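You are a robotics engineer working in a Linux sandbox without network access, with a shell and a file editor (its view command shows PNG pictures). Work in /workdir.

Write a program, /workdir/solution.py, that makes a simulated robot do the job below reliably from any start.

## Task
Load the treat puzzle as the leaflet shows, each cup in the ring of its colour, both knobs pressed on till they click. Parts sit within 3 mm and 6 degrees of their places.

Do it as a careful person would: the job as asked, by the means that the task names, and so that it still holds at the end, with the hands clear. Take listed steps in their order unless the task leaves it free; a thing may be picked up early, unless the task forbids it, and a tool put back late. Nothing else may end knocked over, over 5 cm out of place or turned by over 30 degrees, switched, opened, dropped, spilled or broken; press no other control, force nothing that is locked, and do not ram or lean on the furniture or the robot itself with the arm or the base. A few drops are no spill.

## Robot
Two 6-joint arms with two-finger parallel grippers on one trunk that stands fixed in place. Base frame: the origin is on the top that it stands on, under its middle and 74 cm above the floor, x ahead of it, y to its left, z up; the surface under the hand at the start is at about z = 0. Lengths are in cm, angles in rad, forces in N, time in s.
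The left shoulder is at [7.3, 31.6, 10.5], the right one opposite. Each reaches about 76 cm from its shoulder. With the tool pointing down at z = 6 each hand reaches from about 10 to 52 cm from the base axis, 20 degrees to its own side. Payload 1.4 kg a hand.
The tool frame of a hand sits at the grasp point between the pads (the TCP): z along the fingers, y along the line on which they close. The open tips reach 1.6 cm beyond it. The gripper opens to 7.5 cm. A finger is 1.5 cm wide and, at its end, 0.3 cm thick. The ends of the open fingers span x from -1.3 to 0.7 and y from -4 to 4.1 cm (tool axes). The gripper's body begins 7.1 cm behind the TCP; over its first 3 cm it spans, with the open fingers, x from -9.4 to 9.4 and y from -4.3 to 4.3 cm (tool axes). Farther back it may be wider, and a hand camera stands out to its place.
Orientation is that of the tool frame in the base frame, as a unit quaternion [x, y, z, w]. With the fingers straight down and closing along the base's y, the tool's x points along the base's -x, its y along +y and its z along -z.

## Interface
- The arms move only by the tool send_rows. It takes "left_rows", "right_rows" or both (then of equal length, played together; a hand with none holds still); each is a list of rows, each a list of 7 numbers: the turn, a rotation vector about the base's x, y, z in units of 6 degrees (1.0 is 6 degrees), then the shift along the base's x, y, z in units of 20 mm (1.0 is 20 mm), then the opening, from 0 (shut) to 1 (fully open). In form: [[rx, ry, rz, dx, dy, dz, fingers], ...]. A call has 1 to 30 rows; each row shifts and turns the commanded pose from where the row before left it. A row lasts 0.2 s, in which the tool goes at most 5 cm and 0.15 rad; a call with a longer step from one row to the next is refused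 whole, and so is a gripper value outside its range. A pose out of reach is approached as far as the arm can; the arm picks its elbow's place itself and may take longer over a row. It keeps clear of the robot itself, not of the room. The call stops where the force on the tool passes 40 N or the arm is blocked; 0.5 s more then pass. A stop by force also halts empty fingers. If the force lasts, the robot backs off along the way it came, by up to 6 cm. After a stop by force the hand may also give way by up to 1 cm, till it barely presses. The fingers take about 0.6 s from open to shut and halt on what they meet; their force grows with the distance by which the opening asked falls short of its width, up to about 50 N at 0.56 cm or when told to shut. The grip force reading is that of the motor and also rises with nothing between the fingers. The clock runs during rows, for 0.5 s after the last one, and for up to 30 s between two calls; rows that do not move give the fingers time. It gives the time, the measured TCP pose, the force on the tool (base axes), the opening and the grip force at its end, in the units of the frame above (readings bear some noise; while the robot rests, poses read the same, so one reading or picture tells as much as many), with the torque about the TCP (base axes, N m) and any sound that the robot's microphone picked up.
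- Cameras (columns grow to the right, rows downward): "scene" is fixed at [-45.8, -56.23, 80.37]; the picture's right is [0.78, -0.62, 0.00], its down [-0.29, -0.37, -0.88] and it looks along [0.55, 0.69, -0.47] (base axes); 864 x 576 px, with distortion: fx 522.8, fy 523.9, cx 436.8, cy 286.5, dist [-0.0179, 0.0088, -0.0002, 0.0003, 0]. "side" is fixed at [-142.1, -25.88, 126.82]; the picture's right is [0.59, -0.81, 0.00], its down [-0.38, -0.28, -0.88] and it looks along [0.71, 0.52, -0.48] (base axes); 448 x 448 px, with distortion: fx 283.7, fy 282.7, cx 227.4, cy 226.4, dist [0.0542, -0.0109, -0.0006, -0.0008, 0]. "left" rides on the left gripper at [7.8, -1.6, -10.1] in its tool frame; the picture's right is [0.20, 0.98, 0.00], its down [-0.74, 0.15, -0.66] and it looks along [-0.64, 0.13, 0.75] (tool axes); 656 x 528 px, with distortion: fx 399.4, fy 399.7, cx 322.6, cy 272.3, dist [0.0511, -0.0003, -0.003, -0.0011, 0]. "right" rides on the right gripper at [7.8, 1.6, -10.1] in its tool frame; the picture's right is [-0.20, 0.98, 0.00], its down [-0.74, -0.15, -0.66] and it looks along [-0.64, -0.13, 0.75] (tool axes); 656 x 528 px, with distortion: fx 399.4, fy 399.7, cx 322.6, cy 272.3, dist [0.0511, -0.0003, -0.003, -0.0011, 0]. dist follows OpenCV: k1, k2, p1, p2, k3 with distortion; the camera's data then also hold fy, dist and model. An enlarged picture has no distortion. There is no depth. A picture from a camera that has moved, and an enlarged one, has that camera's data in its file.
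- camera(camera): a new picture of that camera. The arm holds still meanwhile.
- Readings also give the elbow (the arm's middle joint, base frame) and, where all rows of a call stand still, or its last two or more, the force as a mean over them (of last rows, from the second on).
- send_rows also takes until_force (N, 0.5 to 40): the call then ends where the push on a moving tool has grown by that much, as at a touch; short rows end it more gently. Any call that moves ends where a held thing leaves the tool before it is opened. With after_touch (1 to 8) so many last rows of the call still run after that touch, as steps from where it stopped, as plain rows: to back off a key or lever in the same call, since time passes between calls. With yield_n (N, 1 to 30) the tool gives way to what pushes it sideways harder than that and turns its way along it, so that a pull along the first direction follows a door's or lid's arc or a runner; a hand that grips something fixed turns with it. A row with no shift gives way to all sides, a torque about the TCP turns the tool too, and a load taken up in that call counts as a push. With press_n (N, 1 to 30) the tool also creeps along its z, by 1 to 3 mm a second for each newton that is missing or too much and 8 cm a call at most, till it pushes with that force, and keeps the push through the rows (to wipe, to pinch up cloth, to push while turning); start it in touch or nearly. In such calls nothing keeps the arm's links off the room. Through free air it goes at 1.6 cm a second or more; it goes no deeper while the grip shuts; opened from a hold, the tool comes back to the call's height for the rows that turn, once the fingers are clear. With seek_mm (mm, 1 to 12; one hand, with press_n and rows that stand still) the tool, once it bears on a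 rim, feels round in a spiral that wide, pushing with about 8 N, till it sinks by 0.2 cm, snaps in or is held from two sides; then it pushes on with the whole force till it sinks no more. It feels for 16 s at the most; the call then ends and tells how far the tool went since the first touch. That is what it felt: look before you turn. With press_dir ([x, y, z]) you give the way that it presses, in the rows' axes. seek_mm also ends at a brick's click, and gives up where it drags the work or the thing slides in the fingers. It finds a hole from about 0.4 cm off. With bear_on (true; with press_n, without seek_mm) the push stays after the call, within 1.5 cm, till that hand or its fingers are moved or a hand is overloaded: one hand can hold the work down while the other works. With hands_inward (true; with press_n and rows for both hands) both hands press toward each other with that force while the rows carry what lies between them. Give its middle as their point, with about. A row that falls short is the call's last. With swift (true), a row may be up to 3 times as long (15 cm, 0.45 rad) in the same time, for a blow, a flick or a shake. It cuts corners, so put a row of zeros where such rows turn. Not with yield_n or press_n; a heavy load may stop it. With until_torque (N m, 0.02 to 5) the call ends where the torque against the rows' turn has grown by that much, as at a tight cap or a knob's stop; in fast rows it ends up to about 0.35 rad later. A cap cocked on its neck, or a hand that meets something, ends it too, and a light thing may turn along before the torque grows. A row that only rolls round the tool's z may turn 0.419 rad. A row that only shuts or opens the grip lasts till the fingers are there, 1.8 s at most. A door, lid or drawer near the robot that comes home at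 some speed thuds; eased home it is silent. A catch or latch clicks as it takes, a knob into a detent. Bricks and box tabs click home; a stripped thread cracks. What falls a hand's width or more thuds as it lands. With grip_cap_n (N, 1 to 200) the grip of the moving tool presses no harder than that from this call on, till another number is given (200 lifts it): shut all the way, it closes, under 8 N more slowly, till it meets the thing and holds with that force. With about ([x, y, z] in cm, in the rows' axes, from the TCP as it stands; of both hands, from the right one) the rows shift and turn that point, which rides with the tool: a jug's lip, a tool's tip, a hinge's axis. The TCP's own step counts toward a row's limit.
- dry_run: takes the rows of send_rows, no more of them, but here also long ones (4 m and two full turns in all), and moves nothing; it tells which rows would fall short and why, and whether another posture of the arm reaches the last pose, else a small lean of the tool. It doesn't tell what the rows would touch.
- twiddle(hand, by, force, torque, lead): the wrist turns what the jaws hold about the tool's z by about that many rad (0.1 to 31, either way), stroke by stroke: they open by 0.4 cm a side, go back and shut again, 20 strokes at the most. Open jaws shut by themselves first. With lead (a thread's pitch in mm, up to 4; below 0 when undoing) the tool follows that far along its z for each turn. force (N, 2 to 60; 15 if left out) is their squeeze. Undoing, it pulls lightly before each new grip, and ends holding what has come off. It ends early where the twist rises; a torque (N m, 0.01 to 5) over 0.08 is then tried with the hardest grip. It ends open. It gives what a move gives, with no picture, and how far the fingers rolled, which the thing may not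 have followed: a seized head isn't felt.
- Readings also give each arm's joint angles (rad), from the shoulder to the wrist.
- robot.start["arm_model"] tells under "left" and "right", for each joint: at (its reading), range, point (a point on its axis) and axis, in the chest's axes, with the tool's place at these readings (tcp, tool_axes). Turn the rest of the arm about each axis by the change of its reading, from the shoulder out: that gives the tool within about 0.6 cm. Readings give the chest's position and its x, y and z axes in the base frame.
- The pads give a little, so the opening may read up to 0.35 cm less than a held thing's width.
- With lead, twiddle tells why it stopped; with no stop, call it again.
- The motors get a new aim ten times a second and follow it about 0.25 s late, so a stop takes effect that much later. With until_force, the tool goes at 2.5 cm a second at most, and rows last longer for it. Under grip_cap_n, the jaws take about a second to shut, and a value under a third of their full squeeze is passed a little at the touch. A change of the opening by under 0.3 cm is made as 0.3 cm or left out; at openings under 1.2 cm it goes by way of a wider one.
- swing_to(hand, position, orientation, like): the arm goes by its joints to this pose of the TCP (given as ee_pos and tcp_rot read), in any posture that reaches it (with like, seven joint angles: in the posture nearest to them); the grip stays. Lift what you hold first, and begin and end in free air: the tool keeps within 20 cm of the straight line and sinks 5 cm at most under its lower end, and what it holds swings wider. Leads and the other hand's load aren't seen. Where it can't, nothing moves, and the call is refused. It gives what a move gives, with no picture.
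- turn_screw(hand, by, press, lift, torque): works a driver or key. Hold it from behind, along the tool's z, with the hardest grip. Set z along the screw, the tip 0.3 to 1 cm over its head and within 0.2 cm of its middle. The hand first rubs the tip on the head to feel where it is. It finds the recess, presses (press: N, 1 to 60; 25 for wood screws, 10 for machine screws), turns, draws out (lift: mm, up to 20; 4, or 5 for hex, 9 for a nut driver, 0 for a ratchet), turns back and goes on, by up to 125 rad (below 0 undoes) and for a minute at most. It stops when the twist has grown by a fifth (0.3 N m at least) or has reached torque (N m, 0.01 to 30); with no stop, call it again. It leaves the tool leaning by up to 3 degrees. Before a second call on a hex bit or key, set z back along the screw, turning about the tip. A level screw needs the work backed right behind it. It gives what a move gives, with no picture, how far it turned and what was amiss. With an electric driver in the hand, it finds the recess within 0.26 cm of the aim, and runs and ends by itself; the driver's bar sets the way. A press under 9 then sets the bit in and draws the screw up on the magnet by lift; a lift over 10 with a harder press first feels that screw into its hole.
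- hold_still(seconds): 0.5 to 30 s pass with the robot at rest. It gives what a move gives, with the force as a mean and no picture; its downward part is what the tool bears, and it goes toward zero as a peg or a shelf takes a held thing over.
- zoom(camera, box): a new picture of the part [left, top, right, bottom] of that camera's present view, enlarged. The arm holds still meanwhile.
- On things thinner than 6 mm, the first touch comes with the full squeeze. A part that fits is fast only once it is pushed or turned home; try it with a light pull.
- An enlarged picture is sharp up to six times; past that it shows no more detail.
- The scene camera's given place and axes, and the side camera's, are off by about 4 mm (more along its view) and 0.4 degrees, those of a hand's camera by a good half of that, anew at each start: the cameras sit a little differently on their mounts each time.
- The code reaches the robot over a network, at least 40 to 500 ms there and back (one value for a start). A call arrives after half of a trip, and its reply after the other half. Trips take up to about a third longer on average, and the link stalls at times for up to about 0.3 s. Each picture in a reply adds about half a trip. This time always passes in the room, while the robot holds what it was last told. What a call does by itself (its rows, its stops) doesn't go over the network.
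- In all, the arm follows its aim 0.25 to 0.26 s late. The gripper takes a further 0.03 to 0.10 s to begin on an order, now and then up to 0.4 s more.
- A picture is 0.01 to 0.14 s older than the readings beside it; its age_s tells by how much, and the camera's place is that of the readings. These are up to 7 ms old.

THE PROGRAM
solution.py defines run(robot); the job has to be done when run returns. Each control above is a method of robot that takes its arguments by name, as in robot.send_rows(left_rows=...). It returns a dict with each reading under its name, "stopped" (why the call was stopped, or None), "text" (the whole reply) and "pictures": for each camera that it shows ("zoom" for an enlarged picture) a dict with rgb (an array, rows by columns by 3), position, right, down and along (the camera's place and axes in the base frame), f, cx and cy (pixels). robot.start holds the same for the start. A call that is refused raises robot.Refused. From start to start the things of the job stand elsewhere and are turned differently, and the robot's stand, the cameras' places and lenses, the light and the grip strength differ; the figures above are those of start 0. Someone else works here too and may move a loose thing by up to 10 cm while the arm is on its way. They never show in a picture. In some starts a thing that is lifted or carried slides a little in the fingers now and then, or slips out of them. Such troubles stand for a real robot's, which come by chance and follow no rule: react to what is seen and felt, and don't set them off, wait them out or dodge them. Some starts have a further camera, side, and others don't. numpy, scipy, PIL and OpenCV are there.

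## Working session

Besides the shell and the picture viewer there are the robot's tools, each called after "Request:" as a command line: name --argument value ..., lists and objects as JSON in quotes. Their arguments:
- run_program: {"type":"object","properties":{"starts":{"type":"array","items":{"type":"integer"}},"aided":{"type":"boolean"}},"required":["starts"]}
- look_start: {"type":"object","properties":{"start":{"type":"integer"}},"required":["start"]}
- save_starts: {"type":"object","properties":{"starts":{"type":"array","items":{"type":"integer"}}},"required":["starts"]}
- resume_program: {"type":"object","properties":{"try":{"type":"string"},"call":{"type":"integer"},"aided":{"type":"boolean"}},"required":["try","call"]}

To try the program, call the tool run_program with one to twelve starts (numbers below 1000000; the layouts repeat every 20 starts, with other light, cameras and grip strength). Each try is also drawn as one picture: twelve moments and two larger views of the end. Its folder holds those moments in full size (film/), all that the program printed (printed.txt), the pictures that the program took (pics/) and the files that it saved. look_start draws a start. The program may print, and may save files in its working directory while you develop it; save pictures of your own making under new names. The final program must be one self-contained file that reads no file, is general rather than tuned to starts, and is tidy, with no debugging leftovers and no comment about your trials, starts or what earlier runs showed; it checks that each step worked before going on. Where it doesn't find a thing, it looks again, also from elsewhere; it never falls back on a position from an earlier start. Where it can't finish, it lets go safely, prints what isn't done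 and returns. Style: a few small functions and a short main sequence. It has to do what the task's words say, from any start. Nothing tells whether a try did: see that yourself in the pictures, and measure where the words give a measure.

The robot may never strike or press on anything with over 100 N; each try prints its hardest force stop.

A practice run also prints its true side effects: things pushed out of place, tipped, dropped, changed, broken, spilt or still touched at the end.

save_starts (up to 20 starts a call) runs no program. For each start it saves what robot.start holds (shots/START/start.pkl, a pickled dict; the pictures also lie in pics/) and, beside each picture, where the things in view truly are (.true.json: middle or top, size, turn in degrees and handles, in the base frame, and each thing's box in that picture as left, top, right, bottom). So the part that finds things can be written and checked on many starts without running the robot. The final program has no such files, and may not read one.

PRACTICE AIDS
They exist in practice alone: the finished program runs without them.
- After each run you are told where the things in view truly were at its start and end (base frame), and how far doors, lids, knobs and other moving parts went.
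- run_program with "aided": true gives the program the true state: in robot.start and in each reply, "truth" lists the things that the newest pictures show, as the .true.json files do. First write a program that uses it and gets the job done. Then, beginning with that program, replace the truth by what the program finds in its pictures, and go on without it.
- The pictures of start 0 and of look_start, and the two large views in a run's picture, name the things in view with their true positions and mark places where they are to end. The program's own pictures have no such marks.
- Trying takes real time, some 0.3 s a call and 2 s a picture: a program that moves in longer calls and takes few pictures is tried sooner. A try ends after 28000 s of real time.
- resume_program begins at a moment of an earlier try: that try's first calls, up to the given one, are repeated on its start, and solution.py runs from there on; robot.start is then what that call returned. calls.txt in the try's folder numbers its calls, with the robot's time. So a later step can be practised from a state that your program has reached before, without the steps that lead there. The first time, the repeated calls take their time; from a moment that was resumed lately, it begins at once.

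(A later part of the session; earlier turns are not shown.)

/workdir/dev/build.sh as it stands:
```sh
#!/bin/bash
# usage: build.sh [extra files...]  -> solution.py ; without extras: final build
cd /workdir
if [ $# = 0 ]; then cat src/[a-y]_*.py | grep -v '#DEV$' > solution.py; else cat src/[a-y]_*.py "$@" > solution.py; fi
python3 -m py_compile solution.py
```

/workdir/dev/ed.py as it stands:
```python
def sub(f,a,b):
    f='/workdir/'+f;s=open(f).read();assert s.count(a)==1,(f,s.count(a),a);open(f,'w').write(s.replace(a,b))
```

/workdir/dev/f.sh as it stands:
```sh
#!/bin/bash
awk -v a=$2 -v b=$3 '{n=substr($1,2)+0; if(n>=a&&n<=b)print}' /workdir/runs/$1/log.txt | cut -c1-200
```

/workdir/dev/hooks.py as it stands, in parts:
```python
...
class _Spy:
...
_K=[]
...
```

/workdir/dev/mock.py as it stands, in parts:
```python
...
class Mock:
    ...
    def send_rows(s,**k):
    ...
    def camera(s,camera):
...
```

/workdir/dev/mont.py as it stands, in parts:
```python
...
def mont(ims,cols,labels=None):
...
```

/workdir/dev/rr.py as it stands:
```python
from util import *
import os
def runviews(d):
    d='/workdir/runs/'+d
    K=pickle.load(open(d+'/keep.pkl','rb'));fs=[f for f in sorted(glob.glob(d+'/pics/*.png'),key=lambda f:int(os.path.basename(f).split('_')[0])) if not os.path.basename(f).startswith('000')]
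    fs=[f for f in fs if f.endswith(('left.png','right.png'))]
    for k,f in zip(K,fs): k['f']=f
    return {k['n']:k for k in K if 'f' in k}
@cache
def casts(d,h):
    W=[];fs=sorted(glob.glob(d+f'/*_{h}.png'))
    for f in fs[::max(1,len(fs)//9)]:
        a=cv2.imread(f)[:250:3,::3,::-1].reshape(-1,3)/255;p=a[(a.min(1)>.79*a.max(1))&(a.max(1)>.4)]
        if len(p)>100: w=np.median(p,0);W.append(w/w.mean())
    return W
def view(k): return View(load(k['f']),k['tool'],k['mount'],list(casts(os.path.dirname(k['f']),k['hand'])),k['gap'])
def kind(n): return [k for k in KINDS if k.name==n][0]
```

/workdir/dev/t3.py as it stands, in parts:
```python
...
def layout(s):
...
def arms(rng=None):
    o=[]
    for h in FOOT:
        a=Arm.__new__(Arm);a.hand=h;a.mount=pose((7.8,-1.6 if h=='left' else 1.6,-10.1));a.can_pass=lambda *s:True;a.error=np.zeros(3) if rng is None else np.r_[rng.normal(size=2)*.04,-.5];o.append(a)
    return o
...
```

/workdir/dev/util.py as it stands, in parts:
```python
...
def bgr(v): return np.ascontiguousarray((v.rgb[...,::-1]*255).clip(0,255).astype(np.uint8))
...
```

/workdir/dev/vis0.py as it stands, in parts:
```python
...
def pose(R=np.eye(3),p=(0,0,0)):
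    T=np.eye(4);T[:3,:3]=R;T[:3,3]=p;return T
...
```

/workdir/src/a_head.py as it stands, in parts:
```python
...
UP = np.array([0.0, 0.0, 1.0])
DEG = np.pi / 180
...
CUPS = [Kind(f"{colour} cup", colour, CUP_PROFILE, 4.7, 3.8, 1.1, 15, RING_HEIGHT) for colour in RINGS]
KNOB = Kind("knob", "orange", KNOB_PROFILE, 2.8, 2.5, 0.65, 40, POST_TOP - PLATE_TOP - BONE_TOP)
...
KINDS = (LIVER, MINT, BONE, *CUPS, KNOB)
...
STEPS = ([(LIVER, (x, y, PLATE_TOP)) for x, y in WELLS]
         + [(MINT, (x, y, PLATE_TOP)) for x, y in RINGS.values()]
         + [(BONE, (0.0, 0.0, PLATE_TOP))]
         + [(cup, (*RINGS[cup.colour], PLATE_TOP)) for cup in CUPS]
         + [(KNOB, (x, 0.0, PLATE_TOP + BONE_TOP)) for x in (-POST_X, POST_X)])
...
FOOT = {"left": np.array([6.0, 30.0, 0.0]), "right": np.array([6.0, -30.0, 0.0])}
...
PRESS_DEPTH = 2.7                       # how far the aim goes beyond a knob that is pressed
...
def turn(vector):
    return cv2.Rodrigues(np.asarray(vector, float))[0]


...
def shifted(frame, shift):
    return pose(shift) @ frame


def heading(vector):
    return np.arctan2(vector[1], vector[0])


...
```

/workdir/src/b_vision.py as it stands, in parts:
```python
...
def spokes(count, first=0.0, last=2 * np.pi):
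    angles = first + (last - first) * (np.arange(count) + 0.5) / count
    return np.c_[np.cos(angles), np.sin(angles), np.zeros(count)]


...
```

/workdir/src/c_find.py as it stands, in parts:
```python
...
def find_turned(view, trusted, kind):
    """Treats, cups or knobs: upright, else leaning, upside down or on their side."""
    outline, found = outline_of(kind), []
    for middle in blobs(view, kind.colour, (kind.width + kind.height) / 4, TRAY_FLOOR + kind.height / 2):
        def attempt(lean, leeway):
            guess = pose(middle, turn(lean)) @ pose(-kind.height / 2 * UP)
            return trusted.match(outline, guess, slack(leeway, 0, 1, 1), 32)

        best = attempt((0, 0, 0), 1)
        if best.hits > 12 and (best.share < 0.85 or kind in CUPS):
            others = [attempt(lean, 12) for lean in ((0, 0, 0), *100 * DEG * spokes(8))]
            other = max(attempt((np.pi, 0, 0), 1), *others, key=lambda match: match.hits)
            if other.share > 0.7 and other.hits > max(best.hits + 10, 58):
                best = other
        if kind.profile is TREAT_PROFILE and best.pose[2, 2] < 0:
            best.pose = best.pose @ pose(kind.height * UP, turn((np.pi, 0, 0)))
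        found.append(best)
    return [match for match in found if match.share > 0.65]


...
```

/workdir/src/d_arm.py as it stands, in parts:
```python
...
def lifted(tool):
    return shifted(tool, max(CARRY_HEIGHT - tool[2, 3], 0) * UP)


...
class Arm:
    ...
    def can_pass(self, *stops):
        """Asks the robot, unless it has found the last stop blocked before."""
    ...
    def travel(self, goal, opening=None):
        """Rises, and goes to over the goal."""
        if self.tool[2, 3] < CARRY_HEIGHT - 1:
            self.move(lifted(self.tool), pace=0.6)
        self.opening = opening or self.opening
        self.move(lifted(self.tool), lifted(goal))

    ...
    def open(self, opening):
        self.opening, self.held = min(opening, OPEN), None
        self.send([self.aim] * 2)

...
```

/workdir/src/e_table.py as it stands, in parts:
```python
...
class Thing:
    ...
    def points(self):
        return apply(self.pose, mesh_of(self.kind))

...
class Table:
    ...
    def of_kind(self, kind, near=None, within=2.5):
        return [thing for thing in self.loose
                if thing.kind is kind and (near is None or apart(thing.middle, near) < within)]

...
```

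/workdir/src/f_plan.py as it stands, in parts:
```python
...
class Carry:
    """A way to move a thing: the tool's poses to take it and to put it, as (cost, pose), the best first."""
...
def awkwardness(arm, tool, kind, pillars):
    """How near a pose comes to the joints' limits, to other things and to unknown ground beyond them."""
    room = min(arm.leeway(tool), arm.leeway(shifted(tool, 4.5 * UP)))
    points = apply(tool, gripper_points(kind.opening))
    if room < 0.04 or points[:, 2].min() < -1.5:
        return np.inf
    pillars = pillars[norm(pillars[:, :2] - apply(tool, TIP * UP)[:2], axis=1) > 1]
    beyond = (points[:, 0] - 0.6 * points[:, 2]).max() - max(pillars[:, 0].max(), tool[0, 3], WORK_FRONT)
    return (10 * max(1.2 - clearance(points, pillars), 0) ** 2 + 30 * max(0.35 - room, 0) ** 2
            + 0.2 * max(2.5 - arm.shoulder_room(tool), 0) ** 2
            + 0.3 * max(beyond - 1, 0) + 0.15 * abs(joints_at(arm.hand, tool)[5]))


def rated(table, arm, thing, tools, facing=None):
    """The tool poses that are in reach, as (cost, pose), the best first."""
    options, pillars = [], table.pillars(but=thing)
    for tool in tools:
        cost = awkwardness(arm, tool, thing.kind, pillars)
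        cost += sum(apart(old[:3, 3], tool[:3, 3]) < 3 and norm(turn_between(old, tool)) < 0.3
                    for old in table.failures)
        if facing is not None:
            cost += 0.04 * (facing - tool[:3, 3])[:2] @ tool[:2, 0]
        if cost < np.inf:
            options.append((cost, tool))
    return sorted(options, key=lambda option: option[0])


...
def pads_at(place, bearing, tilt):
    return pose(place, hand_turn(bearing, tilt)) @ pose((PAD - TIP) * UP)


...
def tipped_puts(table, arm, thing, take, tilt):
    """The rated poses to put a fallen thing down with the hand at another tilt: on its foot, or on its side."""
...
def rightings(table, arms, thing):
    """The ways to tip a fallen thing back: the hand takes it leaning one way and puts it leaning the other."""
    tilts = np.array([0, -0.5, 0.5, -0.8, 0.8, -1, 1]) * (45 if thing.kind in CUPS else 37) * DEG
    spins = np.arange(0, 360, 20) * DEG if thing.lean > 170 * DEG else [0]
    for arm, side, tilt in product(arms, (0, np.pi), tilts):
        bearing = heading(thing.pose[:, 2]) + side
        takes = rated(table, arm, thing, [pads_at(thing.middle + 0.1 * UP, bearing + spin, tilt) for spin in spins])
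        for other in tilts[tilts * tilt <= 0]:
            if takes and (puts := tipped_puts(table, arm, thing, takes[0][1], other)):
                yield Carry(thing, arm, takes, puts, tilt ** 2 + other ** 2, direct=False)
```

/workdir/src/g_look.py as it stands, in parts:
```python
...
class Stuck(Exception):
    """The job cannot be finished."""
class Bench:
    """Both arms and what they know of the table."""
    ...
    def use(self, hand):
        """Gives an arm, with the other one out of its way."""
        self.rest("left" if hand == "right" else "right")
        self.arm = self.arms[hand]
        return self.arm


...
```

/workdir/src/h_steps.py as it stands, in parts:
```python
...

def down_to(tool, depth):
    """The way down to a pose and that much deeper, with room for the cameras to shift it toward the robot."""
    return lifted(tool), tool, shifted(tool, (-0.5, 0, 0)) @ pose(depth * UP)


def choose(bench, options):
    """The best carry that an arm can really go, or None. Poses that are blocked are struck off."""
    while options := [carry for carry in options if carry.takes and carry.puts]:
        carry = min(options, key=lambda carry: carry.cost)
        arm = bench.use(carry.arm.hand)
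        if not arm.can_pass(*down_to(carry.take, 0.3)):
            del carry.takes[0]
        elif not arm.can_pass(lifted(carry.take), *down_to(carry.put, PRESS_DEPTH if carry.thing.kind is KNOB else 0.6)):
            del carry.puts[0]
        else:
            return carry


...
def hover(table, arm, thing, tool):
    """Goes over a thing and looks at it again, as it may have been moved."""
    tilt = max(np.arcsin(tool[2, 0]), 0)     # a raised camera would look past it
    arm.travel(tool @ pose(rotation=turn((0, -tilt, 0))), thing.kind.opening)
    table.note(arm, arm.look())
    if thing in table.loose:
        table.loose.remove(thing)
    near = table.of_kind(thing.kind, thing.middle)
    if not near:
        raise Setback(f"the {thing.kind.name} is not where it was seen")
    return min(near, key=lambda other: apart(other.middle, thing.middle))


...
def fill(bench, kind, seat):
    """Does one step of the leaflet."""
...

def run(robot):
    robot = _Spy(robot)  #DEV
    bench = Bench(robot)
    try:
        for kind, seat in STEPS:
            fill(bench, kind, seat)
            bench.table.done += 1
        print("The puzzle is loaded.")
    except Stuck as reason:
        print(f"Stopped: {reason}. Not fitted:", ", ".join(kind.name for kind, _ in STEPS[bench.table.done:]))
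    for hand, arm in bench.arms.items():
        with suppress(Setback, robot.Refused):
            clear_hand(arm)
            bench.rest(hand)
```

```bash
cd /workdir; f(){ grep -E "PLAN|SETBACK|DROP|TRUE|seen .*($3)|STRAIN|pick|shut" runs/022_start$1/log.txt | awk -v a=$2 '{n=substr($1,2)+0} n>=a' | awk '/TRUE/{s=substr($0,index($0,"TRUE")); if(s==l) next; l=s} {print}' | cut -c1-165 | head -$4; }; f 12 546 "red|yell" 48; echo; grep -n DROP runs/022_start11/log.txt;  f 11 $(grep "DROP blue" runs/022_start11/log.txt | cut -d' ' -f1 | tr -d '#') "blue|purp|knob.*L" 85
```

```text
#549 938s       TRUE [([30.9, -17.7, 2.7], 0), ([38.9, -31.1, 3.1], 108), ([12.7, -16.9, 1.9], 0), ([23.4, -14.9, 2.7], 0)]
#552 946s    seen right red [ 40.9 -30.9   3.6]L-0.33
#554 946s PLAN red cup False right 7.3 tilt -23 [ 38.7 -31.4   4.1] 11 [ 39.1 -25.7   4.5] 67 tilt -1
#556 952s SETBACK the red cup is not where it was seen
#563 964s    seen right red [ 40.9 -31.    3.6]L-0.32
#565 964s PLAN red cup False right 7.4 tilt 0 [ 39.1 -31.3   4.2] 11 [ 39.1 -25.7   4.4] 67 tilt -1
#567 970s    seen right red [ 40.7 -30.7   3.2]L-0.24
#571 977s    pick [-2.3 -0.1  0.7] 67 0.93
#573 981s    pick [ 1.9 -1.3 -0.4] 57 0.79
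#576 988s    shut [ 1.7 -0.7  1.2] 4.61
#589 1011s    STRAIN [ -3.8  -0.5 -15.2] [0.2 1.4 6.3]
#590 1012s    STRAIN [ -3.9  -0.5 -18. ] [0.4 0.3 8.8]
#591 1014s    STRAIN [ -4.3  -0.4 -18.3] [-0.2 -0.5  8.1]
#592 1015s    STRAIN [ -4.6  -0.4 -19.4] [0.7 0.4 9.2]
#593 1017s    STRAIN [ -5.4  -0.4 -20.4] [0.4 0.1 8.6]
#594 1018s    STRAIN [ -6.   -0.  -22.2] [0.2 0.  9.4]
#595 1019s    STRAIN [ -6.3  -0.3 -20.9] [-0.9 -0.1  9.5]
#596 1021s    STRAIN [ -6.8   0.  -21.4] [-1.3  0.   9.7]
#597 1023s    STRAIN [ -7.   -0.1 -24.3] [-1.5 -0.4 11. ]
#602 1030s    seen right red [ 39.9 -24.    3.2]L-0.25 blue[ 30.8 -17.6   0.6]
#602 1030s       TRUE [([30.9, -17.7, 2.7], 0), ([39.3, -25.8, 3.1], 107), ([12.7, -16.9, 1.9], 0), ([23.3, -14.9, 2.7], 0)]
#604 1030s PLAN red cup False right 2.1 tilt 45 [ 38.9 -26.5   3.7] -112 [ 38.3 -25.8   4. ] 6 tilt -45
#606 1040s    seen right red [ 40.1 -24.2   3.5]L-0.29
#610 1050s    pick [-0.1 -2.2  5.2] 60 0.83
#614 1058s    STRAIN [ -5.4   3.6 -18.2] [-0.7 -2.7 12.3]
#615 1059s    STRAIN [ -2.3   2.1 -18. ] [-3.3 -0.2  8.9]
#616 1059s    pick [-0.8  1.4  1.8] 49 0.68
#617 1062s    STRAIN [ -7.4   3.3 -21.5] [-0.5 -2.6 12.4]
#618 1064s    STRAIN [ -9.8   3.9 -29.2] [-1.3 -2.6 16.2]
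#619 1065s SETBACK something is in the hand's way
#623 1070s       TRUE [([30.7, -17.6, 2.7], 0), ([39.2, -25.7, 3.1], 108), ([12.7, -16.9, 1.9], 0), ([23.2, -14.6, 2.7], 0)]
#629 1084s    seen right red [ 39.7 -23.8   3.2]L-0.33 yell[ 12.4 -16.6   0. ] blue[ 30.5 -17.2   0.2] purp[ 23.  -14.3   0.4]
#631 1084s PLAN red cup False right 2.8 tilt -45 [ 38.7 -26.2   3.4] 68 [ 39.1 -30.6   4. ] -120 tilt 45
#633 1090s SETBACK the red cup is not where it was seen
#640 1103s    seen right red [ 39.8 -24.    3.4]L-0.33 blue[ 30.6 -17.3   0.5]
#642 1103s PLAN red cup False right 3.6 tilt 45 [ 38.8 -26.4   3.7] -111 [ 38.3 -25.8   4.1] 6 tilt -45
#644 1111s    seen right red [ 40.  -24.2   3.5]L-0.30
#648 1120s    pick [-0.  -2.7  5.3] 63 0.88
#650 1124s    pick [-0.5 -0.   2. ] 62 0.86
#652 1129s    shut [ 0.2  1.2 -0.4] 4.54
#665 1158s    STRAIN [-10.   -3.6 -13.3] [-1.4  0.3  3. ]
#666 1159s    STRAIN [-12.3  -3.7 -16. ] [-1.  -0.2  3. ]
#667 1161s    STRAIN [-14.5  -3.9 -18.5] [-0.5 -0.5  3.9]
#672 1168s    seen right red [ 39.9 -25.7   0.9]
#672 1168s       TRUE [([30.7, -17.6, 2.7], 0), ([39.7, -25.7, 2.7], 0), ([12.7, -16.9, 1.9], 0), ([23.2, -14.6, 2.7], 0)]
#674 1168s PLAN red cup True right 0.6 tilt -9 [ 39.7 -25.7   3.6] 0 [25.   8.8  4.6] 26 tilt -8
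#676 1174s    seen right red [ 39.8 -25.7   0.5]
#679 1180s    pick [-0.3 -1.6 -0.1] 70 0.97

53:#71 114s DROP liver treat [23.6 18.7 10.3]
95:#127 190s DROP liver treat [40.3 19.4  9.9]
186:#247 373s DROP mint treat [21.5  9.9 10. ]
410:#525 794s DROP blue cup [20.1 -2.2 10.4]
507:#665 1013s DROP purple cup [17.8  7.6 10.4]
971:#1109 1771s DROP knob [34.6 30.6 10.4]
1037:#1219 1921s DROP knob [25.9 38.4 10.3]
#525 794s DROP blue cup [20.1 -2.2 10.4]
#525 794s SETBACK test drop of the blue cup
#529 797s       TRUE [([10.1, -4.5, 1.9], 180), ([24.3, -22.2, 2.7], 0)]
#532 802s    seen right blue[10.4 -5.2  3.6]L-1.00
#534 802s PLAN blue cup False right 7.5 tilt -45 [10.6 -6.   2.6] 103 [ 32.3 -21.9   3.7] -75 tilt 35
#536 808s    seen right blue[10.2 -4.7  3.5]L-1.00
#540 815s    pick [0.1 0.  0.8] 109 0.97
#543 821s    pick [0.5 0.  0.1] 58 0.92
#546 826s    shut [-0.6  1.1  0.6] 4.51
#560 853s    seen right blue[ 32.3 -22.3   3.7]L-0.32 purp[ 24.3 -22.    1. ]
#560 853s       TRUE [([31.7, -20.7, 3.1], 108), ([24.3, -22.2, 2.7], 0)]
#565 857s PLAN blue cup False left 2.6 tilt -45 [ 31.7 -19.8   4. ] -75 [ 25.9 -14.3   3.9] -180 tilt 45
#567 864s    seen left blue[ 31.3 -23.7   4.8]L-0.23
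#567 864s SETBACK the blue cup needs another grip
#578 885s    seen right blue[ 32.2 -23.1   3.6]L-0.37 purp[ 24.3 -22.8   0.7]
#587 889s PLAN blue cup False right 4.6 tilt 45 [ 31.7 -20.6   3.8] 102 [ 26.  -14.7   4. ] 30 tilt -45
#589 895s    seen right purp[ 24.1 -22.6   0.6] blue[ 32.  -22.8   3.3]L-0.32
#594 906s    pick [ 2.4 -3.   4.5] 70 0.97
#598 912s    pick [0.1 0.9 0.3] 70 0.97
#601 917s    shut [-0.8 -2.4 -0.8] 4.51
#617 945s    seen right blue[ 27.4 -13.8   0.3]
#617 945s       TRUE [([27.0, -13.6, 2.7], 0), ([24.3, -22.2, 2.7], 0)]
#619 945s PLAN blue cup True right 0.3 tilt -9 [ 27.2 -13.8   3. ] 30 [14.9  8.8  4.6] 29 tilt -8
#621 949s    seen right blue[ 27.1 -14.    0.5]
#624 954s    pick [ 0.2  0.5 -0. ] 70 0.97
#628 960s    pick [-0.7  0.8  0.4] 70 0.97
#630 964s    shut [ 0.1 -0.5 -0.5] 4.51
#653 991s PLAN purple cup True right 2.1 tilt -23 [ 23.7 -22.5   3.5] 0 [15.1 17.5  4.6] 58 tilt -24
#655 996s    seen right purp[ 24.4 -22.5   0.3]
#658 1000s    pick [0.1 0.8 0.4] 69 0.96
#660 1004s    pick [-0.8  1.1  0.8] 62 0.86
#662 1008s    shut [ 0.5 -0.5  0.3] 4.62
#665 1013s DROP purple cup [17.8  7.6 10.4]
#665 1013s SETBACK test drop of the purple cup
#669 1017s       TRUE [([16.6, -4.1, 2.4], 151)]
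#673 1030s       TRUE [([14.8, 9.2, 3.7], 0), ([28.0, 9.1, 3.7], 0), ([28.2, 18.2, 3.7], 0), ([16.6, -4.1, 2.4], 151)]
#677 1043s    seen right purp[16.9 -5.   2. ]
#677 1043s       TRUE [([16.6, -4.1, 2.4], 151)]
#680 1051s PLAN purple cup True left -0.0 tilt 0 [16.9 -5.   4.7] -135 [15.7 17.5  4.5] -17 tilt 0
#682 1057s    seen left purp[14.8 -4.9  4.1]L-0.88
#682 1057s SETBACK the purple cup needs another grip
#686 1061s    seen left purp[15.  -4.9  4.1]L-0.88
#689 1068s PLAN purple cup False right 7.0 tilt -23 [15.6 -6.1  3.6] 119 [ 26.9 -14.7   4. ] -60 tilt 22
#691 1074s SETBACK the purple cup is not where it was seen
#698 1082s       TRUE [([14.8, 9.2, 3.7], 0), ([28.0, 9.1, 3.7], 0), ([28.2, 18.2, 3.7], 0), ([16.6, -4.1, 2.4], 151)]
#705 1100s       TRUE [([16.6, -4.1, 2.4], 151)]
#746 1162s       TRUE [([28.0, 9.1, 3.7], 0), ([28.2, 18.2, 3.7], 0), ([16.6, -4.1, 2.4], 151)]
#750 1174s       TRUE [([28.0, 9.1, 3.7], 0), ([16.6, -4.1, 2.4], 151)]
#754 1184s    seen right purp[16.2 -3.1  2.6]L-0.59
#754 1184s       TRUE [([28.0, 9.1, 3.7], 0), ([28.2, 18.2, 3.7], 0), ([16.6, -4.1, 2.4], 151)]
#756 1184s PLAN purple cup False right 6.7 tilt 0 [16.8 -4.5  2.7] 112 [ 26.9 -14.7   4. ] -60 tilt 22
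#758 1188s       TRUE [([16.6, -4.1, 2.4], 151)]
#758 1188s SETBACK the purple cup is not where it was seen
#814 1276s       TRUE [([28.0, 9.1, 3.7], 0), ([28.2, 18.2, 3.7], 0), ([16.6, -4.1, 2.4], 151)]
#818 1288s       TRUE [([16.6, -4.1, 2.4], 151)]
#821 1291s       TRUE [([28.0, 9.1, 3.7], 0), ([28.2, 18.2, 3.7], 0), ([16.6, -4.1, 2.4], 151)]
#824 1295s       TRUE [([16.6, -4.1, 2.4], 151)]
#828 1306s       TRUE [([14.8, 9.2, 3.7], 0), ([28.0, 9.1, 3.7], 0), ([28.2, 18.2, 3.7], 0), ([16.6, -4.1, 2.4], 151)]
#831 1309s    seen left purp[14.7 -5.   4.1]L-0.88
#834 1316s PLAN purple cup False right 7.2 tilt -45 [15.6 -6.5  3.3] 119 [ 24.4 -22.3   4. ] 30 tilt 1
#836 1323s       TRUE [([16.6, -4.1, 2.4], 151)]
#836 1323s SETBACK the purple cup is not where it was seen
#850 1347s       TRUE [([14.8, 9.2, 3.7], 0), ([28.0, 9.1, 3.7], 0), ([28.2, 18.2, 3.7], 0), ([16.6, -4.1, 2.4], 151)]
#853 1352s       TRUE [([16.6, -4.1, 2.4], 151)]
#894 1414s       TRUE [([28.0, 9.1, 3.7], 0), ([28.2, 18.2, 3.7], 0), ([16.6, -4.1, 2.4], 151)]
#898 1426s       TRUE [([28.0, 9.1, 3.7], 0), ([16.6, -4.1, 2.4], 151)]
#902 1437s    seen right purp[16.3 -3.1  2.6]L-0.60
#902 1437s       TRUE [([28.0, 9.1, 3.7], 0), ([28.2, 18.2, 3.7], 0), ([16.6, -4.1, 2.4], 151)]
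#904 1437s PLAN purple cup False right 7.6 tilt -22 [17.  -4.9  2.7] 112 [ 24.4 -22.3   4. ] 30 tilt 1
#906 1441s       TRUE [([16.6, -4.1, 2.4], 151)]
#906 1441s SETBACK the purple cup is not where it was seen
#917 1461s       TRUE [([14.8, 9.2, 3.7], 0), ([28.0, 9.1, 3.7], 0), ([28.2, 18.2, 3.7], 0), ([16.6, -4.1, 2.4], 151)]
#920 1466s       TRUE [([16.6, -4.1, 2.4], 151)]
#962 1535s       TRUE [([28.0, 9.1, 3.7], 0), ([16.6, -4.1, 2.4], 151)]
#965 1538s       TRUE [([14.8, 9.2, 3.7], 0), ([28.0, 9.1, 3.7], 0), ([28.2, 18.2, 3.7], 0), ([16.6, -4.1, 2.4], 151)]
#968 1542s    seen left purp[15.  -4.7  4.1]L-0.88
#971 1548s PLAN purple cup False right 7.6 tilt 36 [15.8 -6.1  3.4] -61 [ 27.3 -14.2   4. ] 120 tilt -22
#973 1553s    seen right purp[16.5 -3.8  3.9]L-0.88
#978 1563s    pick [0.2 3.4 1.3] 106 0.95
#980 1567s    pick [-1.4  0.4 -0.1] 93 0.86
#983 1572s    shut [0.4 0.6 1.5] 4.62
#999 1601s    seen right purp[ 24.6 -10.5   4.3]L-1.00
#999 1601s       TRUE [([24.7, -10.3, 2.7], 180)]
#1001 1601s PLAN purple cup False right 7.4 tilt -45 [ 24.  -11.    3.3] 40 [ 27.4 -14.4   3.9] -60 tilt 36
#1003 1607s    seen right purp[ 25.1 -10.5   4. ]L-1.00
```

View /workdir/runs/022_start18/film.png

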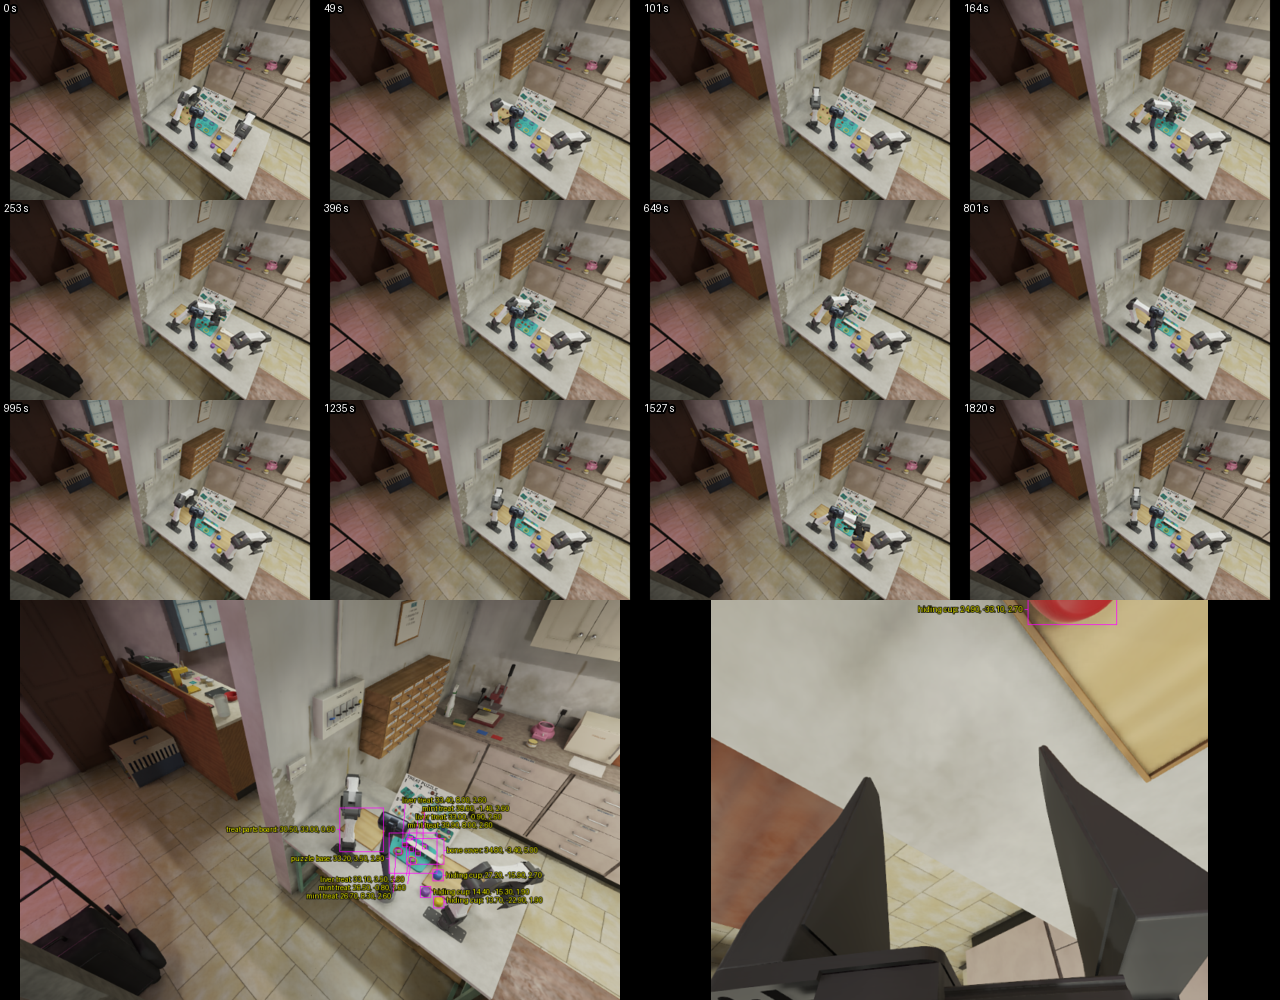

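```bash
cd /workdir; n=$(grep "DROP yellow" runs/022_start12/log.txt | cut -d' ' -f1 | tr -d '#'); dev/f.sh 022_start12 $n $((n+60)) | grep -vE " base " | cut -c1-150 | awk '/DRY/{d++; if(d>5) next} {print}' | head -30; grep -c DRY runs/022_start12/log.txt; grep -E "^($n|$((n+1))|$((n+2))|$((n+3))|$((n+4))) " runs/022_start12/calls.txt; grep -E "RESULT mint" runs/022_start18/log.txt | tail -1; grep -E "^(25[0-9]|26[0-9]|29[6-9]|300) " runs/022_start18/calls.txt | tr '\n' ';'; sed -n 1,200p src/h_steps.py | grep -n "def hover" 
```

```text
#715 1244s DROP yellow cup [23.8  0.2 10.5]
#715 1244s SETBACK test drop of the yellow cup
#719 1248s    seen right blue[ 30.4 -17.5   0.7]
#719 1248s       TRUE [([30.7, -17.6, 2.7], 0), ([8.8, -4.3, 2.3], 108), ([23.2, -14.6, 2.7], 0)]
#722 1261s LOOK left [11.   3.2] [14.4  5.3]
#723 1261s    seen left yell[ 7.4 -6.3  3.1]L-0.30 purp[ 21.9 -15.9   1. ]
#723 1261s       TRUE [([30.7, -17.6, 2.7], 0), ([8.8, -4.3, 2.3], 108), ([23.2, -14.6, 2.7], 0)]
#724 1261s DRY left hand would fall short: row 17, 18, 19 (row 17: the arm would meet the robot's body; short by 0.6 cm and 0.0 rad; no clear pos
#725 1261s DRY left hand would fall short: row 15, 16, 17 (row 15: the arm would meet the robot's body; short by 0.4 cm and 0.0 rad; no clear pos
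#727 1270s DRY right hand would fall short: row 25, 26 (row 25: the arm would meet the robot's body; short by 2.1 cm and 0.0 rad; no clear postur
#727 1270s SETBACK no way to take the yellow cup
#731 1274s    seen right 
#731 1274s       TRUE [([30.7, -17.6, 2.7], 0), ([8.8, -4.3, 2.3], 108), ([23.2, -14.6, 2.7], 0)]
#733 1278s LOOK right [ 24.  -35.8] [ 23.8 -31.8]
#734 1278s    seen right 
#734 1278s       TRUE [([30.7, -17.6, 2.7], 0), ([8.8, -4.3, 2.3], 108), ([23.2, -14.6, 2.7], 0)]
#736 1285s LOOK right [ 24.  -22.8] [ 24.  -26.8]
#737 1285s    seen right blue[ 30.4 -17.2   0.2] purp[ 22.9 -14.2   0.3]
#737 1285s       TRUE [([30.7, -17.6, 2.7], 0), ([8.8, -4.3, 2.3], 108), ([23.2, -14.6, 2.7], 0)]
#739 1292s LOOK right [ 50.  -35.8] [ 35.1 -22.4]
#740 1292s    seen right 
#740 1292s       TRUE [([30.7, -17.6, 2.7], 0), ([8.8, -4.3, 2.3], 108), ([23.2, -14.6, 2.7], 0)]
#742 1296s LOOK right [ 50.  -22.8] [ 30.3 -26. ]
#743 1296s    seen right blue[ 30.7 -17.2   0.4]
#743 1296s       TRUE [([30.7, -17.6, 2.7], 0), ([8.8, -4.3, 2.3], 108), ([23.2, -14.6, 2.7], 0)]
#745 1303s LOOK right [11.  -9.8] [ 14.3 -12.1]
#746 1303s    seen right yell[ 7.5 -5.8  2.4]L-0.32
#746 1303s       TRUE [([30.7, -17.6, 2.7], 0), ([8.8, -4.3, 2.3], 108), ([23.2, -14.6, 2.7], 0)]
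#748 1311s DRY left hand would fall short: row 28, 29, 30 (row 28: the arm would meet the robot's body; short by 1.6 cm and 0.0 rad; no clear pos
#749 1311s DRY right hand would fall short: row 23, 24, 25 (row 23: the arm would meet the robot's body; short by 0.9 cm and 0.0 rad; no clear po
34
715 1243.9 s swing_to
716 1245.3 s send_rows
717 1246.4 s send_rows
718 1247.7 s send_rows
719 1248.1 s camera
#278 485s RESULT mint treat [0.7 0.5 0.2] 45 0.62
250 443.5 s send_rows;251 444.0 s camera;252 450.3 s send_rows;253 451.8 s send_rows;254 452.2 s camera;255 454.2 s send_rows;256 455.5 s send_rows;257 456.8 s send_rows;258 458.2 s send_rows;259 459.4 s send_rows;260 459.8 s camera;261 461.8 s send_rows;262 463.1 s send_rows;263 464.4 s send_rows;264 465.9 s send_rows;265 467.6 s send_rows;266 468.0 s camera;267 470.0 s send_rows;268 471.5 s send_rows;269 472.9 s send_rows;296 521.5 s swing_to;297 523.0 s send_rows;298 524.1 s send_rows;299 525.6 s send_rows;300 526.0 s camera;51:def hover(table, arm, thing, tool):
```

```bash
cd /workdir/dev; python3 - <<'E'
from ed import sub
# A: hover along the fingers
sub('src/h_steps.py','''    tilt = max(np.arcsin(tool[2, 0]), 0)     # a raised camera would look past it
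    arm.travel(tool @ pose(rotation=turn((0, -tilt, 0))), thing.kind.opening)
''','''    arm.travel(drawn_back(tool), thing.kind.opening)
''')
sub('src/h_steps.py','''def down_to(tool, depth):
    """The way down to a pose and that much deeper, with room for the cameras to shift it toward the robot."""
    return lifted(tool), tool, shifted(tool, (-0.5, 0, 0)) @ pose(depth * UP)
''','''def drawn_back(tool):
    """The pose from which the camera has a good view of a grip."""
    return lifted(tool @ pose(-6.5 * UP))


def beyond(tool, depth):
    """A pose that much deeper, with room for the cameras to shift it toward the robot."""
    return shifted(tool, (-0.5, 0, 0)) @ pose(depth * UP)
''')
sub('src/h_steps.py','''        arm = bench.use(carry.arm.hand)
        if not arm.can_pass(*down_to(carry.take, 0.3)):
            del carry.takes[0]
        elif not arm.can_pass(lifted(carry.take), *down_to(carry.put, PRESS_DEPTH if carry.thing.kind is KNOB else 0.6)):
''','''        arm, depth = bench.use(carry.arm.hand), PRESS_DEPTH if carry.thing.kind is KNOB else 0.6
        if not arm.can_pass(drawn_back(carry.take), carry.take, beyond(carry.take, 0.3)):
            del carry.takes[0]
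        elif not arm.can_pass(lifted(carry.take), lifted(carry.put), beyond(carry.put, depth)):
''')
sub('src/f_plan.py','''    beyond = (points[:, 0] - 0.6 * points[:, 2]).max()''','''    ahead = (points[:, 0] - 0.6 * points[:, 2]).max()''')
sub('src/f_plan.py','0.3 * max(beyond - 1, 0)','0.3 * max(ahead - 1, 0)')
# B
sub('src/c_find.py','''            others = [attempt(lean, 12) for lean in ((0, 0, 0), *100 * DEG * spokes(8))]
''','''            leans = [angle * DEG * way for angle in ((100, 150) if kind in CUPS else (100,)) for way in spokes(8)]
            others = [attempt(lean, 12) for lean in ((0, 0, 0), *leans)]
''')
# C
sub('src/f_plan.py','''    spins = np.arange(0, 360, 20) * DEG if thing.lean > 170 * DEG else [0]
    for arm, side, tilt in product(arms, (0, np.pi), tilts):
        bearing = heading(thing.pose[:, 2]) + side
        takes = rated(table, arm, thing, [pads_at(thing.middle + 0.1 * UP, bearing + spin, tilt) for spin in spins])
        for other in tilts[tilts * tilt <= 0]:
            if takes and (puts := tipped_puts(table, arm, thing, takes[0][1], other)):
                yield Carry(thing, arm, takes, puts, tilt ** 2 + other ** 2, direct=False)
''','''    skews = np.arange(-90, 90, 15) if thing.lean > 170 * DEG else (0, -20, 20)
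    for arm, side, tilt in product(arms, (0, np.pi), tilts):
        def grip(skew):
            return pads_at(thing.middle + 0.1 * UP, heading(thing.pose[:, 2]) + side + skew * DEG, tilt)

        takes = [(cost + 1.5 * bool(skew), tool)
                 for skew in skews for cost, tool in rated(table, arm, thing, [grip(skew)])]
        for other in tilts[tilts * tilt <= 0]:
            if takes and (puts := tipped_puts(table, arm, thing, grip(0), other)):
                yield Carry(thing, arm, cheapest_first(takes), puts, tilt ** 2 + other ** 2, direct=False)
''')
sub('src/f_plan.py','''    return sorted(options, key=lambda option: option[0])
''','''    return cheapest_first(options)
''')
sub('src/f_plan.py','''def rated(table''','''def cheapest_first(options):
    return sorted(options, key=lambda option: option[0])


def rated(table''')
E
grep -n "done" ../src/*.py | grep -v '"""' | cut -c1-170
cat > mkres.py <<'E'
"""usage: mkres.py LAYOUT DONE END -> dev/x_res.py (a run() that goes on from a resumed moment)"""
from t3 import *
import sys
s,done,end=map(int,sys.argv[1:4]);tb=layout(s);ks=KINDS[:KINDS.index(STEPS[done][0])+1]
V=[(KINDS.index(t.kind),t.pose.round(3).tolist()) for k in ks for t in tb.of_kind(k) if k not in CUPS or len(sys.argv)>4]
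open('x_res.py','w').write(f'''

def run(robot):
    robot=_Spy(robot)
    for h in FOOT:
        r=robot.send_rows(**{{h+'_rows':[[0,0,0,0,0,0,1]]*4}})
    robot.start=dict(r,pictures={{h:robot._r.camera(camera=h)['pictures'][h] for h in FOOT}})
    _N[0]+=2;bench=Bench(robot);T=bench.table;T.done={done};T.vacated=[Thing(KINDS[k],np.array(p)) for k,p in {V}]
    for h in FOOT: _K.append(dict(n=-1-len(_K),hand=h,tool=bench.arms[h].tool,mount=bench.arms[h].mount,gap=7.5,truth=None,held=None))
    try:
        for kind,seat in STEPS[{done}:{end}]:
            fill(bench,kind,seat);T.done+=1
        print('ok')
    except Stuck as e: print('STUCK',e)
''')
E
python3 mkres.py 18 7 8; cat > x_few.py <<'E'

_look_at=look_at;_C=[0]
def look_at(*a,**k):
    _C[0]+=1
    if _C[0]>12: raise Stuck('enough looks')
    return _look_at(*a,**k)
E
./build.sh dev/hooks.py dev/x_res.py dev/x_few.py
```

```text
../src/e_table.py:52:        self.base, self.done = None, 0      # the base's pose, and how many steps are done
../src/e_table.py:60:        return [Thing(kind, base @ pose(seat)) for kind, seat in STEPS[:self.done]]
../src/e_table.py:109:        kind, seat = STEPS[self.done]
../src/h_steps.py:256:            bench.table.done += 1
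../src/h_steps.py:259:        print(f"Stopped: {reason}. Not fitted:", ", ".join(kind.name for kind, _ in STEPS[bench.table.done:]))
```

Request:
resume_program --try "022_start18" --call 300 --aided true

```text
start 18: the program ran to its end; ended at 635 s after 56 calls; force stops 0; side effects: none; picture: runs/023_start18/film.png
truly, at the start (base frame, cm): puzzle base middle [33.2, 3.5, 2.9], turned -92.0 degrees; mint treat middle [41.2, 35.0, 1.6], turned 13.0 degrees; liver treat middle [34.7, 30.0, 1.6], turned 23.0 degrees; mint treat middle [39.6, 25.5, 1.6], turned 165.0 degrees; liver treat middle [35.9, 37.6, 1.6], turned 132.0 degrees; mint treat middle [23.1, 32.4, 1.6], turned -160.0 degrees; liver treat middle [23.5, 18.0, 0.8], turned 98.0 degrees; mint treat middle [28.6, 23.0, 1.6], turned 16.0 degrees; hiding cup middle [27.2, -15.9, 2.7], turned -106.0 degrees; hiding cup middle [24.9, -33.1, 2.7], turned 5.0 degrees; hiding cup middle [13.7, -22.9, 1.9], turned 108.0 degrees; hiding cup middle [14.4, -15.3, 1.9], turned 60.0 degrees; bone cover middle [38.3, -24.0, 2.1], turned -90.0 degrees; lock knob middle [34.3, 22.4, 2.1], turned 67.0 degrees; treat parts board middle [30.5, 33.0, 0.6], turned -90.0 degrees; cup parts board middle [30.5, -24.0, 0.6], turned -90.0 degrees
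truly, at the end (base frame, cm): puzzle base middle [33.2, 3.5, 2.9], turned -92.0 degrees; liver treat middle [33.1, 3.5, 2.6], turned -113.0 degrees; mint treat middle [26.5, -0.8, 2.6], turned 162.0 degrees; liver treat middle [33.0, -0.9, 2.6], turned 39.0 degrees; mint treat middle [39.6, -1.4, 2.6], turned 106.0 degrees; liver treat middle [33.4, 8.0, 2.6], turned 96.0 degrees; mint treat middle [26.7, 8.3, 2.6], turned -17.0 degrees; hiding cup middle [27.2, -15.9, 2.7], turned -106.0 degrees; hiding cup middle [24.9, -33.1, 2.7], turned 5.0 degrees; hiding cup middle [13.7, -22.9, 1.9], turned 108.0 degrees; hiding cup middle [14.4, -15.3, 1.9], turned 60.0 degrees; bone cover middle [34.8, -3.4, 5.0], turned -91.0 degrees; lock knob middle [34.3, 22.4, 2.1], turned 67.0 degrees; treat parts board middle [30.5, 33.0, 0.6], turned -90.0 degrees; cup parts board middle [30.5, -24.0, 0.6], turned -90.0 degrees; puzzle leaflet middle [59.1, 8.6, 13.3], turned -89.0 degrees
Trying again: the bone is not where it was seen
STUCK enough looks
```

```bash
cd /workdir/dev; ls ../runs/023_start18/pics | tr '\n' ' '; grep -E "seen|PLAN|SETB| base " ../runs/023_start18/log.txt | cut -c1-140 | head -50; cat > c6.py <<'E'
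from rr import *
import sys
K=runviews(sys.argv[1]);ns=[int(x) for x in sys.argv[2:]] or [n for n in K if n>0]
cv2.imwrite('/tmp/a.png',mont([cv2.resize(bgr(view(K[n]))[:440],None,fx=.7,fy=.7,interpolation=cv2.INTER_AREA) for n in ns],4,ns))
E
python3 c6.py 023_start18
```

```text
346_right.json 346_right.png 349_left.json 349_left.png 350_right.json 350_right.png 356_left.json 356_left.png 361_right.json 361_right.png 365_right.json 365_right.png 369_right.json 369_right.png 372_right.json 372_right.png 376_left.json 376_left.png 379_left.json 379_left.png 384_right.json 384_right.png 388_left.json 388_left.png 391_left.json 391_left.png 394_left.json 394_left.png 399_right.json 399_right.png 402_right.json 402_right.png 405_right.json 405_right.png #10 543s    base 260 0.77
#10 543s    seen left blue[ 27.2 -15.5   0.8] purp[ 14.2 -14.6  -0.1]
#14 555s    base 202 0.62
#14 555s    base 201 0.61
#14 555s    seen right bone[34.8  4.3  2.8]L0.98
#16 555s PLAN bone True right 1.6 tilt -21 [35.3  3.7  5.3] 88 [33.1  3.5  4.4] 87 tilt -16
#18 560s    base 240 0.79
#18 560s    base 240 0.79
#18 560s    seen right knob[34.7 22.6  1. ]
#18 560s SETBACK the bone is not where it was seen
#22 565s    base 240 0.78
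#22 565s    base 240 0.78
#22 565s    seen right knob[34.7 22.6  1. ]
#25 570s    base 112 0.74
#25 570s    base 112 0.74
#25 570s    seen right 
#29 580s    base 282 0.77
#29 580s    base 282 0.77
#29 580s    seen left 
#32 583s    base 186 0.78
#32 583s    base 186 0.78
#32 583s    seen left knob[34.5 22.9  0.8]
#36 592s    base 21 0.05
#36 592s    base 104 0.41
#36 592s    seen right blue[ 27.2 -15.6   0.7]
#40 601s    base 173 0.62
#40 601s    base 172 0.62
#40 601s    seen left 
#43 605s    base 121 0.82
#43 605s    base 121 0.82
#43 605s    seen left knob[34.2 22.6  0.6]
#46 611s    base 0 0.0
#46 611s    base 40 0.82
#46 611s    seen left purp[ 14.5 -14.8  -0. ]
#50 624s    base 77 0.23
#50 624s    base 87 0.74
#50 624s    seen right yell[ 13.8 -22.8   0. ] blue[ 27.5 -15.9   0.6]
#53 629s    base 13 0.09
#53 629s    base 47 0.96
#53 629s    seen right purp[ 14.3 -14.6   0.1]
#56 634s    base 113 0.94
#56 634s    base 113 0.94
#56 634s    seen right 
```

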